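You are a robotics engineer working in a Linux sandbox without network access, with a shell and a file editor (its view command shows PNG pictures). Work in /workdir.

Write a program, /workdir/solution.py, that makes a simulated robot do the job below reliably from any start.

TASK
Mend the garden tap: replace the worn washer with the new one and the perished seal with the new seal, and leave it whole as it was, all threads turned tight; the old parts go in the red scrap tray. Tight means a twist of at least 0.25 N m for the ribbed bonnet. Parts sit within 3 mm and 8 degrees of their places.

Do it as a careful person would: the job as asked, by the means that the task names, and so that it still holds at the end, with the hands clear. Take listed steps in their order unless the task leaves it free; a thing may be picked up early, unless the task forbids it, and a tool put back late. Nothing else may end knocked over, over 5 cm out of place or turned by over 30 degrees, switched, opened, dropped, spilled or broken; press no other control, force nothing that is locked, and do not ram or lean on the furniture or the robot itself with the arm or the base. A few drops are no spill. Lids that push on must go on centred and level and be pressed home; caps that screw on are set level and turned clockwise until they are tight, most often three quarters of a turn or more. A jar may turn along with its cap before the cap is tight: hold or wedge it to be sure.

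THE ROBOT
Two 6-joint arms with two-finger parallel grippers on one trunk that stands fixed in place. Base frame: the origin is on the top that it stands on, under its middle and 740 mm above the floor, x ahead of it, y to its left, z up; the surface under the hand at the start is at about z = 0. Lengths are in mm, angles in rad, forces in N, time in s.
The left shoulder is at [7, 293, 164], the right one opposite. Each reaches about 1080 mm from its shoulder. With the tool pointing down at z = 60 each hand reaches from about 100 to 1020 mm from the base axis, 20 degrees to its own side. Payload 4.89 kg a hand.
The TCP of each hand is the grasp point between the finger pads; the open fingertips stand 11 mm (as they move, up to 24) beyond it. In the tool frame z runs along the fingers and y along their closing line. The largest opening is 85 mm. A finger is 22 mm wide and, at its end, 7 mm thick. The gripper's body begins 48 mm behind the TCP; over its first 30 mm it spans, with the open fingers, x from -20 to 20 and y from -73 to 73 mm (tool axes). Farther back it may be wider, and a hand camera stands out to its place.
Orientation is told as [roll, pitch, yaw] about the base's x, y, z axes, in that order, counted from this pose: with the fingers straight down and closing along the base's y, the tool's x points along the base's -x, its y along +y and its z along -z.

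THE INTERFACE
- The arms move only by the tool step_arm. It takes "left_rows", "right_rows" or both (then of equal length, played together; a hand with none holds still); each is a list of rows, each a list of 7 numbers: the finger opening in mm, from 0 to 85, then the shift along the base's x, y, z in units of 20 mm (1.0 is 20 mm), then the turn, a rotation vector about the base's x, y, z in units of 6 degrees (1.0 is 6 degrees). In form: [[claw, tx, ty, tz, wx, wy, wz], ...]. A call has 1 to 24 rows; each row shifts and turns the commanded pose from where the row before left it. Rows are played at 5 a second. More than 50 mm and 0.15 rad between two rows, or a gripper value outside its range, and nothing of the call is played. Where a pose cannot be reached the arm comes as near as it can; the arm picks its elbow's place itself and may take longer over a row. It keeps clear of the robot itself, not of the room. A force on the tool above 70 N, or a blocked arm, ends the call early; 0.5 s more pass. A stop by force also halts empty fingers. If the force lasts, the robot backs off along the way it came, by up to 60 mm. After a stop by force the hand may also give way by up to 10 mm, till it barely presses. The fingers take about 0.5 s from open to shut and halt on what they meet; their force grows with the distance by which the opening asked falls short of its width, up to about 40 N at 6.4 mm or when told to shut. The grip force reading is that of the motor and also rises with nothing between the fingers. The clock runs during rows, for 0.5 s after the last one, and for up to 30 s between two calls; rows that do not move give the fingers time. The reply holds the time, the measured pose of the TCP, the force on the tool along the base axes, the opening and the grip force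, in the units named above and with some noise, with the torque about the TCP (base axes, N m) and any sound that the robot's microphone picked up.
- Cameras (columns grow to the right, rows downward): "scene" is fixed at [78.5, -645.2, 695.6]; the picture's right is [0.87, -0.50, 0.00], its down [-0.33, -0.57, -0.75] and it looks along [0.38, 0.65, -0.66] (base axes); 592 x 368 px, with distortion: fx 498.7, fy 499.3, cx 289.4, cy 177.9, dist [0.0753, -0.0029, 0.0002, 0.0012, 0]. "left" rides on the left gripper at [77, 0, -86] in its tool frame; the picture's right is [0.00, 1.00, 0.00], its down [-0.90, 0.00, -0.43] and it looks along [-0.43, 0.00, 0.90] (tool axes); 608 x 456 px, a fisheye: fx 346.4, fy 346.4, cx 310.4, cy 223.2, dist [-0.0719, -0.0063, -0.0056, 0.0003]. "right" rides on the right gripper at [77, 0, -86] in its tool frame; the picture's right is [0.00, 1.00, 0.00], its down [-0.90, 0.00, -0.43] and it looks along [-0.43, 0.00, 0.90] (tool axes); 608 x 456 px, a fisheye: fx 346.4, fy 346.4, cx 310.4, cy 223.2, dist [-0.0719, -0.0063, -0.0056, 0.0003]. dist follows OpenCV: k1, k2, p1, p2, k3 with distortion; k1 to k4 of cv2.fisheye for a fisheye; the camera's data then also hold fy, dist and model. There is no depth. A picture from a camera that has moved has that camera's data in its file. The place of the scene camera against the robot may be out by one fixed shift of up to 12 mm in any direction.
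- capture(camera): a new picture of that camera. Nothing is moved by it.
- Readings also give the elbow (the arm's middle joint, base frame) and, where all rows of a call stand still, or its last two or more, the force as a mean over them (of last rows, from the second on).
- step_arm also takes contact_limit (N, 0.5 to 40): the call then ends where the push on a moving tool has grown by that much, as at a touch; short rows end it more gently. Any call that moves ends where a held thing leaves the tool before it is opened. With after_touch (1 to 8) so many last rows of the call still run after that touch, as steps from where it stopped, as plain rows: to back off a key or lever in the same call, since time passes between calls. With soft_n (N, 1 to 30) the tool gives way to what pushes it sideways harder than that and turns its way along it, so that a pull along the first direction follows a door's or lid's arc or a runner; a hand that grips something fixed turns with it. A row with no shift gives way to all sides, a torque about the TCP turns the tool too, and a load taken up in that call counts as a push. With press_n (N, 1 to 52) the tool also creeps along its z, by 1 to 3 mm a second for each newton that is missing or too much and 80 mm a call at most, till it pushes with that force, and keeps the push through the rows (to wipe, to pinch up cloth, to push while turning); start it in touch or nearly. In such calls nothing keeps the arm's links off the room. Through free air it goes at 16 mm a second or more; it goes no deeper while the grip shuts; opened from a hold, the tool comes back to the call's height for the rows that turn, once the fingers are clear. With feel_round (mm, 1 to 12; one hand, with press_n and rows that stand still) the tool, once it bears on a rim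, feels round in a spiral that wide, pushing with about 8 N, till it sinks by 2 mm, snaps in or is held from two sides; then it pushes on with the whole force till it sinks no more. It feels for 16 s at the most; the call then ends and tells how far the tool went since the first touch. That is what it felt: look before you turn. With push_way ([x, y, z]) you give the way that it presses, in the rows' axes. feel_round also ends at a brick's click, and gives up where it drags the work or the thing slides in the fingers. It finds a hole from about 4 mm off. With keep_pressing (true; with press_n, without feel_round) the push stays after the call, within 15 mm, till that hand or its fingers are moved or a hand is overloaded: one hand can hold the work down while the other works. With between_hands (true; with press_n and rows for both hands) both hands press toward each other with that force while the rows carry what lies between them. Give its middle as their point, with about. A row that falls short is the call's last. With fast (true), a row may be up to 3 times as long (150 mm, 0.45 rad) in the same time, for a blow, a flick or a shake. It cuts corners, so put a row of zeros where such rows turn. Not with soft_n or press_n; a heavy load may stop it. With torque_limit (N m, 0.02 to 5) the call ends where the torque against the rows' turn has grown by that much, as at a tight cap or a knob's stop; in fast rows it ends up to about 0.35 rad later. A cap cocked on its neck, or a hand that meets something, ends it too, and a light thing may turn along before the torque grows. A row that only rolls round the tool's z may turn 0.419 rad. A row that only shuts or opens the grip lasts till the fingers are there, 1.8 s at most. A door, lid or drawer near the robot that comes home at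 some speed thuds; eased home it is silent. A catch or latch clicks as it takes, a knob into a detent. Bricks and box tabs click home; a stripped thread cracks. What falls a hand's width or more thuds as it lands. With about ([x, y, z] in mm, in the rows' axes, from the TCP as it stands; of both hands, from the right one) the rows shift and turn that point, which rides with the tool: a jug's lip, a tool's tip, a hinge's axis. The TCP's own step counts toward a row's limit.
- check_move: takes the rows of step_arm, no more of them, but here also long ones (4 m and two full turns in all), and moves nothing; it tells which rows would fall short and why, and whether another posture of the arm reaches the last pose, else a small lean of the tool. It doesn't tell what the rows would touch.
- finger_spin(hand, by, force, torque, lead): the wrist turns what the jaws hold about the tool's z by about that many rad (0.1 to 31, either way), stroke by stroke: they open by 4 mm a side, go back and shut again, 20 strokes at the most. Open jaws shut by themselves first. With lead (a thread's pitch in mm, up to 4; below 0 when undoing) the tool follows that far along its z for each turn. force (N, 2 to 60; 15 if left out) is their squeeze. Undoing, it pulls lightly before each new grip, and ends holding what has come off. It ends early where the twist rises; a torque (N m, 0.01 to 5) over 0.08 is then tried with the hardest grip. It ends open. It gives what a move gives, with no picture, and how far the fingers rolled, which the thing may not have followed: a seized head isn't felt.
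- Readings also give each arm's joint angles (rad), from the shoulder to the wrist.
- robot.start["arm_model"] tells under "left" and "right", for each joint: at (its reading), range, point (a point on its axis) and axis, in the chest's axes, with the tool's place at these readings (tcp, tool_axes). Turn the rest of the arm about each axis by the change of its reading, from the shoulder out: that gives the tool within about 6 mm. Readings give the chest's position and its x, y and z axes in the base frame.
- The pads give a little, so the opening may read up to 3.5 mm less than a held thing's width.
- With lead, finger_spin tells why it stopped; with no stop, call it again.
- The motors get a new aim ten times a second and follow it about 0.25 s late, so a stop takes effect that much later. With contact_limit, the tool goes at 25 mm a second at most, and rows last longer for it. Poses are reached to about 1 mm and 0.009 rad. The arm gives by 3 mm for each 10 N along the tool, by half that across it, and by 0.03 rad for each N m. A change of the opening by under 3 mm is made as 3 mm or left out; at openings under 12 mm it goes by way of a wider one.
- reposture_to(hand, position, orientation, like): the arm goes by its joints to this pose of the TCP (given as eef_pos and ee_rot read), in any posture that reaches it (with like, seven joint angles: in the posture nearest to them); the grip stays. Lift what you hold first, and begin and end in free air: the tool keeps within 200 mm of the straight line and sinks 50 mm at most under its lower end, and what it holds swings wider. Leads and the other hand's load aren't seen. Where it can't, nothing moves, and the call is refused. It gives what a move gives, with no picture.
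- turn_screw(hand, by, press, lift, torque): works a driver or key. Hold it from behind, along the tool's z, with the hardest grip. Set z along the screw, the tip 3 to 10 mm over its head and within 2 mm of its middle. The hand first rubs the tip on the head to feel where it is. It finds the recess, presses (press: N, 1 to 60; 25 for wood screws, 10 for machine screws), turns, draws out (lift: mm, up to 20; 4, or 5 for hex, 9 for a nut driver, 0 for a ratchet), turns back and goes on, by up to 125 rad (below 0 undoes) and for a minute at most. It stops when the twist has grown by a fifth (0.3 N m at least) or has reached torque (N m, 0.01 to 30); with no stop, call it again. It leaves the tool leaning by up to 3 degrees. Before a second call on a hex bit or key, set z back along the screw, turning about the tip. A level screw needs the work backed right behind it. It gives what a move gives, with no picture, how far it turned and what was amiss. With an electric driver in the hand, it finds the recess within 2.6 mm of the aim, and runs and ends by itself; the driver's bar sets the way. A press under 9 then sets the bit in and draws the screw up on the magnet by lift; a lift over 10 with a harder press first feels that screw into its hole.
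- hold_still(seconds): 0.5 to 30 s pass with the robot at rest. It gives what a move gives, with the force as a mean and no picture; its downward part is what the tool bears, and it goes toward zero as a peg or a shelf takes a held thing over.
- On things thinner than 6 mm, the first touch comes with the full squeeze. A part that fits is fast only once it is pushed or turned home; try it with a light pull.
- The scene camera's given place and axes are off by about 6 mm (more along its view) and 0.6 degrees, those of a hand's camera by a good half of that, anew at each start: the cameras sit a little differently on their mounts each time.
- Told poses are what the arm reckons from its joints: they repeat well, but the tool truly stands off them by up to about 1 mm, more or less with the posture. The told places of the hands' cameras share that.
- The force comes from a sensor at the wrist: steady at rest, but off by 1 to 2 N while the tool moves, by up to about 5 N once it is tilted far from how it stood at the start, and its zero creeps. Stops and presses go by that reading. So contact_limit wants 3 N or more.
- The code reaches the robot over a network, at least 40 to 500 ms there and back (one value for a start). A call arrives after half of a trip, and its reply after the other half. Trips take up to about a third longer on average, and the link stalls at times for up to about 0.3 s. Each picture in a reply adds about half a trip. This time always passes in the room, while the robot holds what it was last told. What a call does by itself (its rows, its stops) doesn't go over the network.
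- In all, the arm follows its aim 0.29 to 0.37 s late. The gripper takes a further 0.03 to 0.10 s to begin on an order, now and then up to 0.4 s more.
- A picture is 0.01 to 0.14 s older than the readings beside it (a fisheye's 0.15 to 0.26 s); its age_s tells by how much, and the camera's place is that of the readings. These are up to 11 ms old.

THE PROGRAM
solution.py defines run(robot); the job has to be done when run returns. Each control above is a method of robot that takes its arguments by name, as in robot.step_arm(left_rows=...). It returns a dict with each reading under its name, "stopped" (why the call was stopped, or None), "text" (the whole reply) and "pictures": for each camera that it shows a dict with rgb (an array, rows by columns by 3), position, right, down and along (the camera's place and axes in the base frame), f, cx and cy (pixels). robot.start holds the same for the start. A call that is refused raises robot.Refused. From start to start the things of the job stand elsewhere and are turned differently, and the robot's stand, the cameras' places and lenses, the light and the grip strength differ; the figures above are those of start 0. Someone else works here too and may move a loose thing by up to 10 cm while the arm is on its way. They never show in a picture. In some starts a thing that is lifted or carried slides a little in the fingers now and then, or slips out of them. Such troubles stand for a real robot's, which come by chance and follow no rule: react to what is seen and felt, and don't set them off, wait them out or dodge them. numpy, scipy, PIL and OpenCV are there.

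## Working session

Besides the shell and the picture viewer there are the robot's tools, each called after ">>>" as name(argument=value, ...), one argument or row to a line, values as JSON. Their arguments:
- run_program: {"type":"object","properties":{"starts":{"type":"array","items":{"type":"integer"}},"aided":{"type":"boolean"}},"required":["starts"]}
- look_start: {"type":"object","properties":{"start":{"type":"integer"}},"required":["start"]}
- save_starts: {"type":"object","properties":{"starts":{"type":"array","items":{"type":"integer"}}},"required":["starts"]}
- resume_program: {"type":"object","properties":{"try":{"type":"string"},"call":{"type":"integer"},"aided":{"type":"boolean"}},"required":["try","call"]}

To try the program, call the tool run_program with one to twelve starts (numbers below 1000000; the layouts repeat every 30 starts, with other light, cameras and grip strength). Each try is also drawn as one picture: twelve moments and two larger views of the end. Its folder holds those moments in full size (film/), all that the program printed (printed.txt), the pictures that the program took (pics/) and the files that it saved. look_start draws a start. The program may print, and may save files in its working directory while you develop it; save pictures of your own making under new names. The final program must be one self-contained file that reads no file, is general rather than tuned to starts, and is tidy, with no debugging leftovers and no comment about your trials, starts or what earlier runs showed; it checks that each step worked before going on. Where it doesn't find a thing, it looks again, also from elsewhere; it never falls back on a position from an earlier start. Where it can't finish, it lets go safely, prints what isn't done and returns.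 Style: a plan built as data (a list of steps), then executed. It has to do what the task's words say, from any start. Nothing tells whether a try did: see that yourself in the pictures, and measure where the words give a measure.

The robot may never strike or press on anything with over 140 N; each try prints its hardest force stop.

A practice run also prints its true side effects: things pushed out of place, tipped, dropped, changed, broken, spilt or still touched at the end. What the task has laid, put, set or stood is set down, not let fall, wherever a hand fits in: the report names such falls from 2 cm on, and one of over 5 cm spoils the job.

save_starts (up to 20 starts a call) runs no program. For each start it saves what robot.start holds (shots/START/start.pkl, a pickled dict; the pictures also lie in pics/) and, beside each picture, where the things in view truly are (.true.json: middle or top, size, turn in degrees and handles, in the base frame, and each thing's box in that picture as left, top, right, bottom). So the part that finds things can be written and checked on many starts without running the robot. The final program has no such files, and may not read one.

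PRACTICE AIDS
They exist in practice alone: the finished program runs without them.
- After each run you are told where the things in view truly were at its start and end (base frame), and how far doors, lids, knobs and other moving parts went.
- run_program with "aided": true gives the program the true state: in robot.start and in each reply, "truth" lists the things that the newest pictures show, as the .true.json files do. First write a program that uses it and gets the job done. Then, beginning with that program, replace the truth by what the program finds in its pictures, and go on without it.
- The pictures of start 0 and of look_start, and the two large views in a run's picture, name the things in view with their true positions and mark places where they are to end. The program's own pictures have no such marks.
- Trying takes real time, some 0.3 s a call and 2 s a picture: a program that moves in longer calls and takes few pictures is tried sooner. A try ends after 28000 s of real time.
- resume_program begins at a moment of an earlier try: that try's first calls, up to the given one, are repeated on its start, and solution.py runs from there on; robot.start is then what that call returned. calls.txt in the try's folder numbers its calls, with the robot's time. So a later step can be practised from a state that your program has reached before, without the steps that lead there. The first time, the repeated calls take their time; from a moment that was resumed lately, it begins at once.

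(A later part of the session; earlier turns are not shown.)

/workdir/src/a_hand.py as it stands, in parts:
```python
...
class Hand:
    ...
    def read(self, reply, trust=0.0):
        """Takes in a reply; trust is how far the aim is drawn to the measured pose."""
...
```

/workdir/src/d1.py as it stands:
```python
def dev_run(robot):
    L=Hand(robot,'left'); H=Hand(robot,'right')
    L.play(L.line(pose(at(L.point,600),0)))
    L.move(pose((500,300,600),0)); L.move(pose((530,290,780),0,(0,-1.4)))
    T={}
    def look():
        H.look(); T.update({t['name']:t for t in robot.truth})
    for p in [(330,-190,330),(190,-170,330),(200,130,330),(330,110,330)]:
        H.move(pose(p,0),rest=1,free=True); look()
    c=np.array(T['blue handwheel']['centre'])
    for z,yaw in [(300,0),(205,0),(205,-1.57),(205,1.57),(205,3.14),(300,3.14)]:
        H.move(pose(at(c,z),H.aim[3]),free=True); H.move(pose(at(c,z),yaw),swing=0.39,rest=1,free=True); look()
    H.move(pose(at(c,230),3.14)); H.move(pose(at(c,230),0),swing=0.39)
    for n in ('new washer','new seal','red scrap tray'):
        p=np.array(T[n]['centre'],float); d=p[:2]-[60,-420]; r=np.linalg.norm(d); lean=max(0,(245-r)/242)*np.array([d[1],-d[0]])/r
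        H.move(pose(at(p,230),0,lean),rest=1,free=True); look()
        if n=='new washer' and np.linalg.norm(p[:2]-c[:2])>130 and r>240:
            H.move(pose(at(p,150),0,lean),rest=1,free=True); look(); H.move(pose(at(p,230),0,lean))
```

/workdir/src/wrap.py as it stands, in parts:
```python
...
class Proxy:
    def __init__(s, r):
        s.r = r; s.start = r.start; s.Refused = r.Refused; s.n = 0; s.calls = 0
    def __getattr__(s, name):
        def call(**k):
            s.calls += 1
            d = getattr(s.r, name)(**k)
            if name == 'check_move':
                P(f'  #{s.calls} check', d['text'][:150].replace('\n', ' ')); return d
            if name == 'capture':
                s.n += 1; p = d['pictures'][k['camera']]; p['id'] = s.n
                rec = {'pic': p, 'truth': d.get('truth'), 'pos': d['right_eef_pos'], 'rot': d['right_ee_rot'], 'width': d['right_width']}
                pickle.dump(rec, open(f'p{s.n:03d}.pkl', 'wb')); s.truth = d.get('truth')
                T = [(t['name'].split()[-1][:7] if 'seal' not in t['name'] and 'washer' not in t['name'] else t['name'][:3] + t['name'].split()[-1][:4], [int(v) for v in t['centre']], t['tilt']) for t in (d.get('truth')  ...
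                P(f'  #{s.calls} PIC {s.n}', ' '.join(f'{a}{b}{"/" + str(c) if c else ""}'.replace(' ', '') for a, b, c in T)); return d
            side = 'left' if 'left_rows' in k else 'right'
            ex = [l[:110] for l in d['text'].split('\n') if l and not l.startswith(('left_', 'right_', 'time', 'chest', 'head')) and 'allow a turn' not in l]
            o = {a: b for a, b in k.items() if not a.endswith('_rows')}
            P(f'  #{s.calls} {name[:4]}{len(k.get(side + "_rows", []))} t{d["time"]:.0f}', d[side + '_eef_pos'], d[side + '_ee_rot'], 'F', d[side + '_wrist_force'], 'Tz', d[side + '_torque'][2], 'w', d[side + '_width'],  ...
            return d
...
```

>>> run_program(
  starts=[31,33,35,36,38,39,44,45,47,50,58,59],
  aided=true,
)

```text
start 31: the program ran to its end; ended at 10 s after 5 calls; force stops 0; side effects: none; picture: runs/041_start31/film.png
truly, at the start (base frame, mm): new washer middle [309.0, -267.0, 16.0], turned 117.0 degrees; new seal middle [431.0, -147.0, 21.0], turned -117.0 degrees; brass spindle middle [268.0, -100.0, 125.0], turned -90.0 degrees; ribbed bonnet middle [268.0, -100.0, 110.0], turned -90.0 degrees; blue handwheel middle [268.0, -100.0, 152.0], turned -90.0 degrees; perished seal middle [268.0, -100.0, 90.0], turned -90.0 degrees; tap scrap top [288.0, 150.0, 4.0], turned -90.0 degrees; garden tap leaflet middle [636.0, -38.0, 133.0], turned -95.0 degrees; steel parts dish middle [648.0, -620.0, 21.0], turned -90.0 degrees; red scrap tray middle [288.0, 150.0, 11.0], turned -90.0 degrees; lid middle [678.0, 380.0, 153.0], turned -90.0 degrees; single bobbin block middle [431.0, -147.0, 11.0], turned -117.0 degrees
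truly, at the end (base frame, mm): new washer middle [309.0, -267.0, 16.0], turned 117.0 degrees; new seal middle [431.0, -147.0, 21.0], turned -117.0 degrees; ribbed bonnet middle [268.0, -100.0, 110.0], turned -90.0 degrees; blue handwheel middle [268.0, -100.0, 152.0], turned -90.0 degrees; perished seal middle [268.0, -100.0, 90.0], turned -90.0 degrees; tap scrap top [288.0, 150.0, 4.0], turned -90.0 degrees; single bobbin block middle [431.0, -147.0, 11.0], turned -117.0 degrees; garden tap leaflet middle [636.0, -38.0, 133.0], turned -95.0 degrees
File "solution.py", line 118, in dev_run
    H.move(pose(p,0),rest=1,free=True); look()
                                        ~~~~^^
  File "solution.py", line 116, in look
    H.look(); T.update({t['name']:t for t in robot.truth})
    ~~~~~~^^
  File "solution.py", line 107, in look
    reply = self.robot.capture(camera=self.side)
  File "solution.py", line 146, in call
    rec = {'pic': p, 'truth': d.get('truth'), 'pos': d['right_eef_pos'], 'rot': d['right_ee_rot'], 'width': d['right_width']}
                                                     ~^^^^^^^^^^^^^^^^^
KeyError: 'right_eef_pos'

start 33: the program ran to its end; ended at 10 s after 5 calls; force stops 0; side effects: none; picture: runs/041_start33/film.png
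truly, at the start (base frame, mm): new washer middle [141.0, -212.0, 16.0], turned 104.0 degrees; new seal middle [321.0, -153.0, 21.0], turned -57.0 degrees; brass spindle middle [218.0, -100.0, 125.0], turned -90.0 degrees; ribbed bonnet middle [218.0, -100.0, 110.0], turned -90.0 degrees; blue handwheel middle [218.0, -100.0, 152.0], turned -90.0 degrees; perished seal middle [218.0, -100.0, 90.0], turned -90.0 degrees; tap scrap top [238.0, 150.0, 4.0], turned -90.0 degrees; garden tap leaflet middle [513.0, -85.0, 133.0], turned -94.0 degrees; steel parts dish middle [598.0, -620.0, 21.0], turned -90.0 degrees; lid middle [628.0, 380.0, 153.0], turned -90.0 degrees
truly, at the end (base frame, mm): new washer middle [141.0, -212.0, 16.0], turned 104.0 degrees; new seal middle [321.0, -153.0, 21.0], turned -57.0 degrees; ribbed bonnet middle [218.0, -100.0, 110.0], turned -90.0 degrees; blue handwheel middle [218.0, -100.0, 152.0], turned -90.0 degrees; perished seal middle [218.0, -100.0, 90.0], turned -90.0 degrees; tap scrap top [238.0, 150.0, 4.0], turned -90.0 degrees; garden tap leaflet middle [513.0, -85.0, 133.0], turned -94.0 degrees; single bobbin block middle [321.0, -153.0, 11.0], turned -57.0 degrees
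File "solution.py", line 118, in dev_run
    H.move(pose(p,0),rest=1,free=True); look()
                                        ~~~~^^
  File "solution.py", line 116, in look
    H.look(); T.update({t['name']:t for t in robot.truth})
    ~~~~~~^^
  File "solution.py", line 107, in look
    reply = self.robot.capture(camera=self.side)
  File "solution.py", line 146, in call
    rec = {'pic': p, 'truth': d.get('truth'), 'pos': d['right_eef_pos'], 'rot': d['right_ee_rot'], 'width': d['right_width']}
                                                     ~^^^^^^^^^^^^^^^^^
KeyError: 'right_eef_pos'

start 35: the program ran to its end; ended at 10 s after 5 calls; force stops 0; side effects: none; picture: runs/041_start35/film.png
truly, at the start (base frame, mm): new washer middle [347.0, -120.0, 16.0], turned 162.0 degrees; new seal middle [209.0, -248.0, 21.0], turned -114.0 degrees; ribbed bonnet middle [268.0, -100.0, 110.0], turned -90.0 degrees; blue handwheel middle [268.0, -100.0, 152.0], turned -90.0 degrees; perished seal middle [268.0, -100.0, 90.0], turned -90.0 degrees; tap scrap top [288.0, 150.0, 4.0], turned -90.0 degrees; garden tap leaflet middle [566.0, -129.0, 133.0], turned -106.0 degrees; red scrap tray middle [288.0, 150.0, 11.0], turned -90.0 degrees; lid middle [678.0, 380.0, 153.0], turned -90.0 degrees
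truly, at the end (base frame, mm): new washer middle [347.0, -120.0, 16.0], turned 162.0 degrees; new seal middle [209.0, -248.0, 21.0], turned -114.0 degrees; ribbed bonnet middle [268.0, -100.0, 110.0], turned -90.0 degrees; blue handwheel middle [268.0, -100.0, 152.0], turned -90.0 degrees; perished seal middle [268.0, -100.0, 90.0], turned -90.0 degrees; tap scrap top [288.0, 150.0, 4.0], turned -90.0 degrees; garden tap leaflet middle [566.0, -129.0, 133.0], turned -106.0 degrees; single bobbin block middle [209.0, -248.0, 11.0], turned -114.0 degrees
File "solution.py", line 118, in dev_run
    H.move(pose(p,0),rest=1,free=True); look()
                                        ~~~~^^
  File "solution.py", line 116, in look
    H.look(); T.update({t['name']:t for t in robot.truth})
    ~~~~~~^^
  File "solution.py", line 107, in look
    reply = self.robot.capture(camera=self.side)
  File "solution.py", line 146, in call
    rec = {'pic': p, 'truth': d.get('truth'), 'pos': d['right_eef_pos'], 'rot': d['right_ee_rot'], 'width': d['right_width']}
                                                     ~^^^^^^^^^^^^^^^^^
KeyError: 'right_eef_pos'

start 36: the program ran to its end; ended at 9 s after 5 calls; force stops 0; side effects: none; picture: runs/041_start36/film.png
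truly, at the start (base frame, mm): new washer middle [254.0, -135.0, 16.0], turned -52.0 degrees; new seal middle [240.0, -202.0, 21.0], turned -71.0 degrees; ribbed bonnet middle [218.0, 0.0, 110.0], turned -90.0 degrees; blue handwheel middle [218.0, 0.0, 152.0], turned -90.0 degrees; perished seal middle [218.0, 0.0, 90.0], turned -90.0 degrees; tap scrap top [238.0, 250.0, 4.0], turned -90.0 degrees; lid middle [628.0, 480.0, 153.0], turned -90.0 degrees; garden tap leaflet middle [427.0, 108.0, 133.0], turned -93.0 degrees; penetrating oil can middle [628.0, 480.0, 81.0], turned -90.0 degrees
truly, at the end (base frame, mm): new washer middle [254.0, -135.0, 16.0], turned -52.0 degrees; new seal middle [240.0, -202.0, 21.0], turned -71.0 degrees; ribbed bonnet middle [218.0, 0.0, 110.0], turned -90.0 degrees; blue handwheel middle [218.0, 0.0, 152.0], turned -90.0 degrees; perished seal middle [218.0, 0.0, 90.0], turned -90.0 degrees; tap scrap top [238.0, 250.0, 4.0], turned -90.0 degrees; single bobbin block middle [240.0, -202.0, 11.0], turned -71.0 degrees; garden tap leaflet middle [427.0, 108.0, 133.0], turned -93.0 degrees
File "solution.py", line 118, in dev_run
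    H.move(pose(p,0),rest=1,free=True); look()
                                        ~~~~^^
  File "solution.py", line 116, in look
    H.look(); T.update({t['name']:t for t in robot.truth})
    ~~~~~~^^
  File "solution.py", line 107, in look
    reply = self.robot.capture(camera=self.side)
  File "solution.py", line 146, in call
    rec = {'pic': p, 'truth': d.get('truth'), 'pos': d['right_eef_pos'], 'rot': d['right_ee_rot'], 'width': d['right_width']}
                                                     ~^^^^^^^^^^^^^^^^^
KeyError: 'right_eef_pos'

start 38: the program ran to its end; ended at 8 s after 5 calls; force stops 0; side effects: none; picture: runs/041_start38/film.png
truly, at the start (base frame, mm): new washer middle [48.0, -92.0, 16.0], turned -116.0 degrees; new seal middle [286.0, -181.0, 21.0], turned -78.0 degrees; ribbed bonnet middle [268.0, 0.0, 110.0], turned -90.0 degrees; blue handwheel middle [268.0, 0.0, 152.0], turned -90.0 degrees; perished seal middle [268.0, 0.0, 90.0], turned -90.0 degrees; tap scrap top [288.0, 250.0, 4.0], turned -90.0 degrees; garden tap leaflet middle [534.0, -80.0, 133.0], turned -103.0 degrees; lid middle [678.0, 480.0, 153.0], turned -90.0 degrees; penetrating oil can middle [678.0, 480.0, 81.0], turned -90.0 degrees
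truly, at the end (base frame, mm): new washer middle [48.0, -92.0, 16.0], turned -116.0 degrees; new seal middle [286.0, -181.0, 21.0], turned -78.0 degrees; ribbed bonnet middle [268.0, 0.0, 110.0], turned -90.0 degrees; blue handwheel middle [268.0, 0.0, 152.0], turned -90.0 degrees; perished seal middle [268.0, 0.0, 90.0], turned -90.0 degrees; tap scrap top [288.0, 250.0, 4.0], turned -90.0 degrees; single bobbin block middle [286.0, -181.0, 11.0], turned -78.0 degrees; garden tap leaflet middle [534.0, -80.0, 133.0], turned -103.0 degrees
File "solution.py", line 118, in dev_run
    H.move(pose(p,0),rest=1,free=True); look()
                                        ~~~~^^
  File "solution.py", line 116, in look
    H.look(); T.update({t['name']:t for t in robot.truth})
    ~~~~~~^^
  File "solution.py", line 107, in look
    reply = self.robot.capture(camera=self.side)
  File "solution.py", line 146, in call
    rec = {'pic': p, 'truth': d.get('truth'), 'pos': d['right_eef_pos'], 'rot': d['right_ee_rot'], 'width': d['right_width']}
                                                     ~^^^^^^^^^^^^^^^^^
KeyError: 'right_eef_pos'

start 39: the program ran to its end; ended at 10 s after 5 calls; force stops 0; side effects: none; picture: runs/041_start39/film.png
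truly, at the start (base frame, mm): new washer middle [235.0, -279.0, 16.0], turned -43.0 degrees; new seal middle [168.0, -187.0, 21.0], turned -60.0 degrees; ribbed bonnet middle [168.0, -50.0, 110.0], turned -90.0 degrees; blue handwheel middle [168.0, -50.0, 152.0], turned -90.0 degrees; perished seal middle [168.0, -50.0, 90.0], turned -90.0 degrees; tap scrap top [188.0, 200.0, 4.0], turned -90.0 degrees; steel parts dish middle [548.0, -570.0, 21.0], turned -90.0 degrees; garden tap leaflet middle [386.0, -188.0, 133.0], turned -93.0 degrees
truly, at the end (base frame, mm): new washer middle [235.0, -279.0, 16.0], turned -43.0 degrees; new seal middle [168.0, -187.0, 21.0], turned -60.0 degrees; ribbed bonnet middle [168.0, -50.0, 110.0], turned -90.0 degrees; blue handwheel middle [168.0, -50.0, 152.0], turned -90.0 degrees; perished seal middle [168.0, -50.0, 90.0], turned -90.0 degrees; tap scrap top [188.0, 200.0, 4.0], turned -90.0 degrees; garden tap leaflet middle [386.0, -188.0, 133.0], turned -93.0 degrees; single bobbin block middle [168.0, -187.0, 11.0], turned -60.0 degrees
File "solution.py", line 118, in dev_run
    H.move(pose(p,0),rest=1,free=True); look()
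                                        ~~~~^^
  File "solution.py", line 116, in look
    H.look(); T.update({t['name']:t for t in robot.truth})
    ~~~~~~^^
  File "solution.py", line 107, in look
    reply = self.robot.capture(camera=self.side)
  File "solution.py", line 146, in call
    rec = {'pic': p, 'truth': d.get('truth'), 'pos': d['right_eef_pos'], 'rot': d['right_ee_rot'], 'width': d['right_width']}
                                                     ~^^^^^^^^^^^^^^^^^
KeyError: 'right_eef_pos'

start 44: the program ran to its end; ended at 8 s after 5 calls; force stops 0; side effects: none; picture: runs/041_start44/film.png
truly, at the start (base frame, mm): new washer middle [472.0, -76.0, 16.0], turned 128.0 degrees; new seal middle [305.0, -138.0, 21.0], turned -90.0 degrees; brass spindle middle [268.0, 0.0, 125.0], turned -90.0 degrees; ribbed bonnet middle [268.0, 0.0, 110.0], turned -90.0 degrees; blue handwheel middle [268.0, 0.0, 152.0], turned -90.0 degrees; perished seal middle [268.0, 0.0, 90.0], turned -90.0 degrees; tap scrap top [288.0, 250.0, 4.0], turned -90.0 degrees; garden tap leaflet middle [611.0, -72.0, 133.0], turned -87.0 degrees; lid middle [678.0, 480.0, 153.0], turned -90.0 degrees; penetrating oil can middle [678.0, 480.0, 81.0], turned -90.0 degrees; single bobbin block middle [305.0, -138.0, 11.0], turned -90.0 degrees; red scrap tray middle [288.0, 250.0, 11.0], turned -90.0 degrees
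truly, at the end (base frame, mm): new washer middle [472.0, -76.0, 16.0], turned 128.0 degrees; new seal middle [305.0, -138.0, 21.0], turned -90.0 degrees; brass spindle middle [268.0, 0.0, 125.0], turned -90.0 degrees; ribbed bonnet middle [268.0, 0.0, 110.0], turned -90.0 degrees; blue handwheel middle [268.0, 0.0, 152.0], turned -90.0 degrees; perished seal middle [268.0, 0.0, 90.0], turned -90.0 degrees; tap scrap top [288.0, 250.0, 4.0], turned -90.0 degrees; single bobbin block middle [305.0, -138.0, 11.0], turned -90.0 degrees; garden tap leaflet middle [611.0, -72.0, 133.0], turned -87.0 degrees
File "solution.py", line 118, in dev_run
    H.move(pose(p,0),rest=1,free=True); look()
                                        ~~~~^^
  File "solution.py", line 116, in look
    H.look(); T.update({t['name']:t for t in robot.truth})
    ~~~~~~^^
  File "solution.py", line 107, in look
    reply = self.robot.capture(camera=self.side)
  File "solution.py", line 146, in call
    rec = {'pic': p, 'truth': d.get('truth'), 'pos': d['right_eef_pos'], 'rot': d['right_ee_rot'], 'width': d['right_width']}
                                                     ~^^^^^^^^^^^^^^^^^
KeyError: 'right_eef_pos'

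start 45: the program ran to its end; ended at 10 s after 5 calls; force stops 0; side effects: none; picture: runs/041_start45/film.png
truly, at the start (base frame, mm): new washer middle [186.0, -113.0, 16.0], turned 81.0 degrees; new seal middle [338.0, -335.0, 21.0], turned -106.0 degrees; brass spindle middle [268.0, -150.0, 125.0], turned -90.0 degrees; ribbed bonnet middle [268.0, -150.0, 110.0], turned -90.0 degrees; blue handwheel middle [268.0, -150.0, 152.0], turned -90.0 degrees; perished seal middle [268.0, -150.0, 90.0], turned -90.0 degrees; tap scrap top [288.0, 100.0, 4.0], turned -90.0 degrees; garden tap leaflet middle [578.0, -227.0, 133.0], turned -77.0 degrees
truly, at the end (base frame, mm): new washer middle [186.0, -113.0, 16.0], turned 81.0 degrees; new seal middle [338.0, -335.0, 21.0], turned -106.0 degrees; ribbed bonnet middle [268.0, -150.0, 110.0], turned -90.0 degrees; blue handwheel middle [268.0, -150.0, 152.0], turned -90.0 degrees; perished seal middle [268.0, -150.0, 90.0], turned -90.0 degrees; tap scrap top [288.0, 100.0, 4.0], turned -90.0 degrees; garden tap leaflet middle [578.0, -227.0, 133.0], turned -77.0 degrees; single bobbin block middle [338.0, -335.0, 11.0], turned -106.0 degrees; red scrap tray middle [288.0, 100.0, 11.0], turned -90.0 degrees
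File "solution.py", line 118, in dev_run
    H.move(pose(p,0),rest=1,free=True); look()
                                        ~~~~^^
  File "solution.py", line 116, in look
    H.look(); T.update({t['name']:t for t in robot.truth})
    ~~~~~~^^
  File "solution.py", line 107, in look
    reply = self.robot.capture(camera=self.side)
  File "solution.py", line 146, in call
    rec = {'pic': p, 'truth': d.get('truth'), 'pos': d['right_eef_pos'], 'rot': d['right_ee_rot'], 'width': d['right_width']}
                                                     ~^^^^^^^^^^^^^^^^^
KeyError: 'right_eef_pos'

start 47: the program ran to its end; ended at 9 s after 5 calls; force stops 0; side effects: none; picture: runs/041_start47/film.png
truly, at the start (base frame, mm): new washer middle [94.0, -210.0, 16.0], turned -29.0 degrees; new seal middle [220.0, -211.0, 21.0], turned -91.0 degrees; brass spindle middle [218.0, -50.0, 125.0], turned -90.0 degrees; ribbed bonnet middle [218.0, -50.0, 110.0], turned -90.0 degrees; blue handwheel middle [218.0, -50.0, 152.0], turned -90.0 degrees; perished seal middle [218.0, -50.0, 90.0], turned -90.0 degrees; tap scrap top [238.0, 200.0, 4.0], turned -90.0 degrees; garden tap leaflet middle [502.0, -177.0, 133.0], turned -96.0 degrees; lid middle [628.0, 430.0, 153.0], turned -90.0 degrees
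truly, at the end (base frame, mm): new washer middle [94.0, -210.0, 16.0], turned -29.0 degrees; new seal middle [220.0, -211.0, 21.0], turned -91.0 degrees; ribbed bonnet middle [218.0, -50.0, 110.0], turned -90.0 degrees; blue handwheel middle [218.0, -50.0, 152.0], turned -90.0 degrees; perished seal middle [218.0, -50.0, 90.0], turned -90.0 degrees; tap scrap top [238.0, 200.0, 4.0], turned -90.0 degrees; garden tap leaflet middle [502.0, -177.0, 133.0], turned -96.0 degrees; single bobbin block middle [220.0, -211.0, 11.0], turned -91.0 degrees
File "solution.py", line 118, in dev_run
    H.move(pose(p,0),rest=1,free=True); look()
                                        ~~~~^^
  File "solution.py", line 116, in look
    H.look(); T.update({t['name']:t for t in robot.truth})
    ~~~~~~^^
  File "solution.py", line 107, in look
    reply = self.robot.capture(camera=self.side)
  File "solution.py", line 146, in call
    rec = {'pic': p, 'truth': d.get('truth'), 'pos': d['right_eef_pos'], 'rot': d['right_ee_rot'], 'width': d['right_width']}
                                                     ~^^^^^^^^^^^^^^^^^
KeyError: 'right_eef_pos'

start 50: the program ran to its end; ended at 9 s after 5 calls; force stops 0; side effects: none; picture: runs/041_start50/film.png
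truly, at the start (base frame, mm): new washer middle [369.0, -137.0, 16.0], turned 108.0 degrees; new seal middle [223.0, -263.0, 21.0], turned -81.0 degrees; ribbed bonnet middle [268.0, -50.0, 110.0], turned -90.0 degrees; blue handwheel middle [268.0, -50.0, 152.0], turned -90.0 degrees; perished seal middle [268.0, -50.0, 90.0], turned -90.0 degrees; tap scrap top [288.0, 200.0, 4.0], turned -90.0 degrees; garden tap leaflet middle [615.0, -90.0, 133.0], turned -84.0 degrees
truly, at the end (base frame, mm): new washer middle [369.0, -137.0, 16.0], turned 108.0 degrees; new seal middle [223.0, -263.0, 21.0], turned -81.0 degrees; ribbed bonnet middle [268.0, -50.0, 110.0], turned -90.0 degrees; blue handwheel middle [268.0, -50.0, 152.0], turned -90.0 degrees; perished seal middle [268.0, -50.0, 90.0], turned -90.0 degrees; tap scrap top [288.0, 200.0, 4.0], turned -90.0 degrees; single bobbin block middle [223.0, -263.0, 11.0], turned -81.0 degrees; garden tap leaflet middle [615.0, -90.0, 133.0], turned -84.0 degrees
File "solution.py", line 118, in dev_run
    H.move(pose(p,0),rest=1,free=True); look()
                                        ~~~~^^
  File "solution.py", line 116, in look
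    H.look(); T.update({t['name']:t for t in robot.truth})
    ~~~~~~^^
  File "solution.py", line 107, in look
    reply = self.robot.capture(camera=self.side)
  File "solution.py", line 146, in call
    rec = {'pic': p, 'truth': d.get('truth'), 'pos': d['right_eef_pos'], 'rot': d['right_ee_rot'], 'width': d['right_width']}
                                                     ~^^^^^^^^^^^^^^^^^
KeyError: 'right_eef_pos'

start 58: the program ran to its end; ended at 12 s after 5 calls; force stops 0; side effects: none; picture: runs/041_start58/film.png
truly, at the start (base frame, mm): new washer middle [184.0, -303.0, 16.0], turned -76.0 degrees; new seal middle [442.0, -105.0, 21.0], turned -52.0 degrees; ribbed bonnet middle [268.0, -50.0, 110.0], turned -90.0 degrees; blue handwheel middle [268.0, -50.0, 152.0], turned -90.0 degrees; perished seal middle [268.0, -50.0, 90.0], turned -90.0 degrees; tap scrap top [288.0, 200.0, 4.0], turned -90.0 degrees; garden tap leaflet middle [619.0, -91.0, 133.0], turned -91.0 degrees; single bobbin block middle [442.0, -105.0, 11.0], turned -52.0 degrees; lid middle [678.0, 430.0, 153.0], turned -90.0 degrees
truly, at the end (base frame, mm): new washer middle [184.0, -303.0, 16.0], turned -76.0 degrees; new seal middle [442.0, -105.0, 21.0], turned -52.0 degrees; ribbed bonnet middle [268.0, -50.0, 110.0], turned -90.0 degrees; blue handwheel middle [268.0, -50.0, 152.0], turned -90.0 degrees; perished seal middle [268.0, -50.0, 90.0], turned -90.0 degrees; tap scrap top [288.0, 200.0, 4.0], turned -90.0 degrees; single bobbin block middle [442.0, -105.0, 11.0], turned -52.0 degrees; garden tap leaflet middle [619.0, -91.0, 133.0], turned -91.0 degrees
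File "solution.py", line 118, in dev_run
    H.move(pose(p,0),rest=1,free=True); look()
                                        ~~~~^^
  File "solution.py", line 116, in look
    H.look(); T.update({t['name']:t for t in robot.truth})
    ~~~~~~^^
  File "solution.py", line 107, in look
    reply = self.robot.capture(camera=self.side)
  File "solution.py", line 146, in call
    rec = {'pic': p, 'truth': d.get('truth'), 'pos': d['right_eef_pos'], 'rot': d['right_ee_rot'], 'width': d['right_width']}
                                                     ~^^^^^^^^^^^^^^^^^
KeyError: 'right_eef_pos'

start 59: the program ran to its end; ended at 10 s after 5 calls; force stops 0; side effects: none; picture: runs/041_start59/film.png
truly, at the start (base frame, mm): new washer middle [397.0, -203.0, 16.0], turned 33.0 degrees; new seal middle [237.0, -329.0, 21.0], turned -128.0 degrees; brass spindle middle [218.0, -150.0, 125.0], turned -90.0 degrees; ribbed bonnet middle [218.0, -150.0, 110.0], turned -90.0 degrees; blue handwheel middle [218.0, -150.0, 152.0], turned -90.0 degrees; perished seal middle [218.0, -150.0, 90.0], turned -90.0 degrees; tap scrap top [311.0, -141.0, 4.0], turned 85.0 degrees; garden tap leaflet middle [578.0, -84.0, 133.0], turned -82.0 degrees; red scrap tray middle [311.0, -141.0, 11.0], turned 85.0 degrees; steel parts dish middle [598.0, -670.0, 21.0], turned -90.0 degrees
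truly, at the end (base frame, mm): new washer middle [397.0, -203.0, 16.0], turned 33.0 degrees; new seal middle [237.0, -329.0, 21.0], turned -128.0 degrees; ribbed bonnet middle [218.0, -150.0, 110.0], turned -90.0 degrees; blue handwheel middle [218.0, -150.0, 152.0], turned -90.0 degrees; perished seal middle [218.0, -150.0, 90.0], turned -90.0 degrees; tap scrap top [311.0, -141.0, 4.0], turned 85.0 degrees; red scrap tray middle [311.0, -141.0, 11.0], turned 85.0 degrees; garden tap leaflet middle [578.0, -84.0, 133.0], turned -82.0 degrees; single bobbin block middle [237.0, -329.0, 11.0], turned -128.0 degrees
File "solution.py", line 118, in dev_run
    H.move(pose(p,0),rest=1,free=True); look()
                                        ~~~~^^
  File "solution.py", line 116, in look
    H.look(); T.update({t['name']:t for t in robot.truth})
    ~~~~~~^^
  File "solution.py", line 107, in look
    reply = self.robot.capture(camera=self.side)
  File "solution.py", line 146, in call
    rec = {'pic': p, 'truth': d.get('truth'), 'pos': d['right_eef_pos'], 'rot': d['right_ee_rot'], 'width': d['right_width']}
                                                     ~^^^^^^^^^^^^^^^^^
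KeyError: 'right_eef_pos'
```

```bash
cd /workdir/src; python - <<'EOF'
s=open('a_hand.py').read()
s=s.replace('''        reply = self.robot.capture(camera=self.side)
        self.read(reply)
        return reply["pictures"][self.side]''','''        return self.robot.capture(camera=self.side)["pictures"][self.side]''')
open('a_hand.py','w').write(s)
s=open('wrap.py').read()
s=s.replace("'pos': d['right_eef_pos'], 'rot': d['right_ee_rot'], 'width': d['right_width']}","'pos': s.last['right_eef_pos'], 'rot': s.last['right_ee_rot'], 'width': s.last['right_width']}")
s=s.replace("s.n = 0; s.calls = 0","s.n = 0; s.calls = 0; s.last = r.start")
s=s.replace("            side = 'left' if","            s.last = d\n            side = 'left' if")
open('wrap.py','w').write(s)
EOF
cat a_hand.py d1.py wrap.py > ../solution.py; rm -rf ../runs/041_*
```

```text
(no output)
```

>>> run_program(
  starts=[31],
  aided=true,
)

```text
start 31: the program ran to its end; ended at 54 s after 40 calls; force stops 0; side effects: none; picture: runs/042_start31/film.png
truly, at the start (base frame, mm): new washer middle [309.0, -267.0, 16.0], turned 117.0 degrees; new seal middle [431.0, -147.0, 21.0], turned -117.0 degrees; brass spindle middle [268.0, -100.0, 125.0], turned -90.0 degrees; ribbed bonnet middle [268.0, -100.0, 110.0], turned -90.0 degrees; blue handwheel middle [268.0, -100.0, 152.0], turned -90.0 degrees; perished seal middle [268.0, -100.0, 90.0], turned -90.0 degrees; tap scrap top [288.0, 150.0, 4.0], turned -90.0 degrees; garden tap leaflet middle [636.0, -38.0, 133.0], turned -95.0 degrees; steel parts dish middle [648.0, -620.0, 21.0], turned -90.0 degrees; red scrap tray middle [288.0, 150.0, 11.0], turned -90.0 degrees; lid middle [678.0, 380.0, 153.0], turned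 -90.0 degrees; single bobbin block middle [431.0, -147.0, 11.0], turned -117.0 degrees
truly, at the end (base frame, mm): new washer middle [309.0, -267.0, 16.0], turned 117.0 degrees; new seal middle [431.0, -147.0, 21.0], turned -117.0 degrees; brass spindle middle [268.0, -100.0, 125.0], turned -90.0 degrees; ribbed bonnet middle [268.0, -100.0, 110.0], turned -90.0 degrees; blue handwheel middle [268.0, -100.0, 152.0], turned -90.0 degrees; perished seal middle [268.0, -100.0, 90.0], turned -90.0 degrees; tap scrap top [288.0, 150.0, 4.0], turned -90.0 degrees; red scrap tray middle [288.0, 150.0, 11.0], turned -90.0 degrees; single bobbin block middle [431.0, -147.0, 11.0], turned -117.0 degrees; garden tap leaflet middle [636.0, -38.0, 133.0], turned -95.0 degrees
```

```bash
cd /workdir; d=$(ls -d runs/*_start31 | tail -1); cut -c1-200 $d/log.txt; cat > dev/pm.py <<'EOF'
import sys,cv2,pickle,numpy as np
# pm.py out cols scale [x0 y0 x1 y1] dir:ids ...   (pictures turned by 180 degrees)
a=sys.argv[1:]; out,cols,sc=a[0],int(a[1]),float(a[2]); a=a[3:]; box=None
if ':' not in a[0]: box=list(map(int,a[:4])); a=a[4:]
ims=[]
for spec in a:
    d,ids=spec.split(':')
    for i in ids.split(','):
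        for k in (range(int(i.split('-')[0]),int(i.split('-')[1])+1) if '-' in i else [int(i)]):
            try: im=pickle.load(open(f'/workdir/runs/{d}/p{k:03d}.pkl','rb'))['pic']['rgb'][::-1,::-1,::-1]
            except FileNotFoundError: continue
            if box: im=im[box[1]:box[3],box[0]:box[2]]
            im=cv2.resize(np.ascontiguousarray(im),None,fx=sc,fy=sc,interpolation=cv2.INTER_CUBIC if sc>1 else cv2.INTER_AREA)
            cv2.putText(im,f'{d.split("start")[-1]}:{k}',(3,14),0,0.5,(0,255,255),1); ims.append(im)
while len(ims)%cols: ims.append(np.zeros_like(ims[0]))
cv2.imwrite(out,np.vstack([np.hstack(ims[i:i+cols]) for i in range(0,len(ims),cols)]))
EOF
python dev/pm.py v/a.png 4 0.75 $(basename $d):1-16
```

```text
  #1 step5 t2 [468.3, 76.9, 600.0] [0.0, -0.001, 0.0] F [-0.3, 0.0, -0.9] Tz 0.0 w 85.3  
  #2 step6 t4 [499.5, 300.4, 600.1] [-0.004, 0.0, 0.0] F [0.1, -0.2, -0.4] Tz 0.0 w 85.3  
  #3 step10 t7 [529.8, 290.4, 780.1] [0.011, -1.398, -0.009] F [3.7, 1.1, 0.8] Tz -0.08 w 85.3  
  #4 step8 t9 [329.6, -189.2, 330.6] [0.0, -0.002, 0.0] F [-0.3, -0.9, 0.7] Tz 0.01 w 85.3  
  #5 PIC 1 newwash[309,-267,16] newseal[431,-147,21] bonnet[268,-100,110] handwhe[268,-100,152] perseal[268,-100,90] block[431,-147,11]
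  #6 step5 t12 [190.2, -170.2, 329.9] [0.0, 0.0, 0.0] F [0.8, -0.1, 0.8] Tz 0.03 w 85.3  
  #7 PIC 2 newwash[309,-267,16] newseal[431,-147,21] bonnet[268,-100,110] handwhe[268,-100,152] perseal[268,-100,90] block[431,-147,11]
  #8 step8 t15 [200.2, 130.8, 329.3] [-0.002, 0.0, 0.0] F [0.3, 0.3, 0.8] Tz 0.02 w 85.3  
  #9 PIC 3 newwash[309,-267,16] newseal[431,-147,21] bonnet[268,-100,110] handwhe[268,-100,152] perseal[268,-100,90] tray[288,150,11]
  #10 step4 t17 [330.1, 109.5, 330.4] [0.0, 0.002, 0.0] F [-0.4, -0.3, 0.0] Tz 0.03 w 85.3  
  #11 PIC 4 newwash[309,-267,16] newseal[431,-147,21] bonnet[268,-100,110] handwhe[268,-100,152] perseal[268,-100,90] tray[288,150,11] block[431,-147,11]
  #12 step5 t19 [267.6, -99.9, 299.7] [0.005, 0.0, 0.0] F [0.0, 0.5, 1.3] Tz 0.02 w 85.3  
  #13 step2 t20 [268.0, -99.6, 299.9] [0.0, 0.0, 0.0] F [-0.1, 0.7, 1.1] Tz 0.02 w 85.3  
  #14 PIC 5 newwash[309,-267,16] newseal[431,-147,21] bonnet[268,-100,110] handwhe[268,-100,152] perseal[268,-100,90] block[431,-147,11] tray[288,150,11]
  #15 step3 t22 [268.1, -100.2, 205.3] [0.0, 0.0, 0.0] F [-0.6, -0.1, 0.9] Tz 0.01 w 85.3  
  #16 step2 t24 [268.1, -100.4, 205.1] [0.0, 0.0, 0.0] F [-0.7, 0.0, 0.8] Tz 0.01 w 85.3  
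  #17 PIC 6 newwash[309,-267,16] newseal[431,-147,21] bonnet[268,-100,110] handwhe[268,-100,152] perseal[268,-100,90] block[431,-147,11] tray[288,150,11]
  #18 step1 t25 [268.1, -100.4, 205.1] [0.0, 0.0, 0.0] F [-0.5, 0.2, 0.9] Tz 0.01 w 85.3  
  #19 step6 t27 [268.2, -100.4, 205.0] [0.0, 0.0, -1.571] F [-0.1, 0.1, 1.0] Tz 0.01 w 85.3  
  #20 PIC 7 newwash[309,-267,16] newseal[431,-147,21] bonnet[268,-100,110] handwhe[268,-100,152] perseal[268,-100,90] block[431,-147,11] tray[288,150,11]
  #21 step1 t29 [268.2, -100.4, 205.0] [0.0, 0.0, -1.569] F [-0.5, 0.0, 1.0] Tz 0.01 w 85.3  
  #22 step10 t32 [268.0, -99.5, 205.2] [0.002, -0.002, 1.57] F [0.2, 0.3, 1.5] Tz 0.01 w 85.3  
  #23 PIC 8 newwash[309,-267,16] newseal[431,-147,21] bonnet[268,-100,110] handwhe[268,-100,152] perseal[268,-100,90] block[431,-147,11] tray[288,150,11]
  #24 step1 t33 [268.0, -99.5, 205.2] [0.002, -0.002, 1.569] F [0.1, 0.1, 1.4] Tz 0.01 w 85.3  
  #25 step6 t35 [268.0, -99.7, 205.1] [-0.004, -0.002, 3.14] F [-0.1, -0.2, 0.3] Tz 0.0 w 85.3  
  #26 PIC 9 newwash[309,-267,16] newseal[431,-147,21] bonnet[268,-100,110] handwhe[268,-100,152] perseal[268,-100,90] block[431,-147,11] tray[288,150,11]
  #27 step3 t37 [267.8, -99.9, 299.8] [-0.004, -0.002, 3.138] F [0.3, 0.1, 0.6] Tz 0.0 w 85.3  
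  #28 step2 t38 [267.9, -99.8, 299.6] [-0.004, -0.002, 3.138] F [0.3, 0.1, 0.6] Tz 0.0 w 85.3  
  #29 PIC 10 newwash[309,-267,16] newseal[431,-147,21] bonnet[268,-100,110] handwhe[268,-100,152] perseal[268,-100,90] block[431,-147,11] tray[288,150,11]
  #30 step2 t40 [267.6, -100.3, 230.4] [0.005, 0.007, -3.136] F [-0.2, 0.0, 1.2] Tz 0.03 w 85.3  
  #31 step9 t43 [268.1, -100.1, 230.3] [0.002, 0.007, -0.002] F [0.5, 0.2, 0.9] Tz 0.01 w 85.3  
  #32 step5 t44 [308.8, -267.3, 230.0] [0.004, 0.007, 0.0] F [-0.1, 0.7, 0.4] Tz 0.01 w 85.3  
  #33 PIC 11 newwash[309,-267,16] newseal[431,-147,21] bonnet[268,-100,110] handwhe[268,-100,152] perseal[268,-100,90] block[431,-147,11]
  #34 step3 t46 [308.7, -267.4, 150.5] [0.004, 0.0, 0.002] F [0.0, 0.1, 1.1] Tz 0.02 w 85.3  
  #35 PIC 12 newwash[309,-267,16] newseal[431,-147,21] spindle[268,-100,125] bonnet[268,-100,110] handwhe[268,-100,152] perseal[268,-100,90] block[431,-147,11] tray[288,150,11]
  #36 step2 t48 [309.3, -267.3, 230.2] [0.004, -0.002, 0.0] F [-0.5, -0.2, 0.2] Tz -0.01 w 85.3  
  #37 step5 t50 [431.3, -146.3, 229.5] [0.0, 0.002, 0.002] F [-0.3, 0.2, 0.4] Tz 0.01 w 85.3  
  #38 PIC 13 newwash[309,-267,16] newseal[431,-147,21] bonnet[268,-100,110] handwhe[268,-100,152] perseal[268,-100,90] block[431,-147,11] tray[288,150,11]
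  #39 step9 t53 [288.0, 149.9, 230.1] [0.0, 0.0, 0.0] F [0.2, -0.4, 0.8] Tz 0.01 w 85.3  
  #40 PIC 14 newwash[309,-267,16] newseal[431,-147,21] spindle[268,-100,125] bonnet[268,-100,110] handwhe[268,-100,152] perseal[268,-100,90] tray[288,150,11] block[431,-147,11]
```

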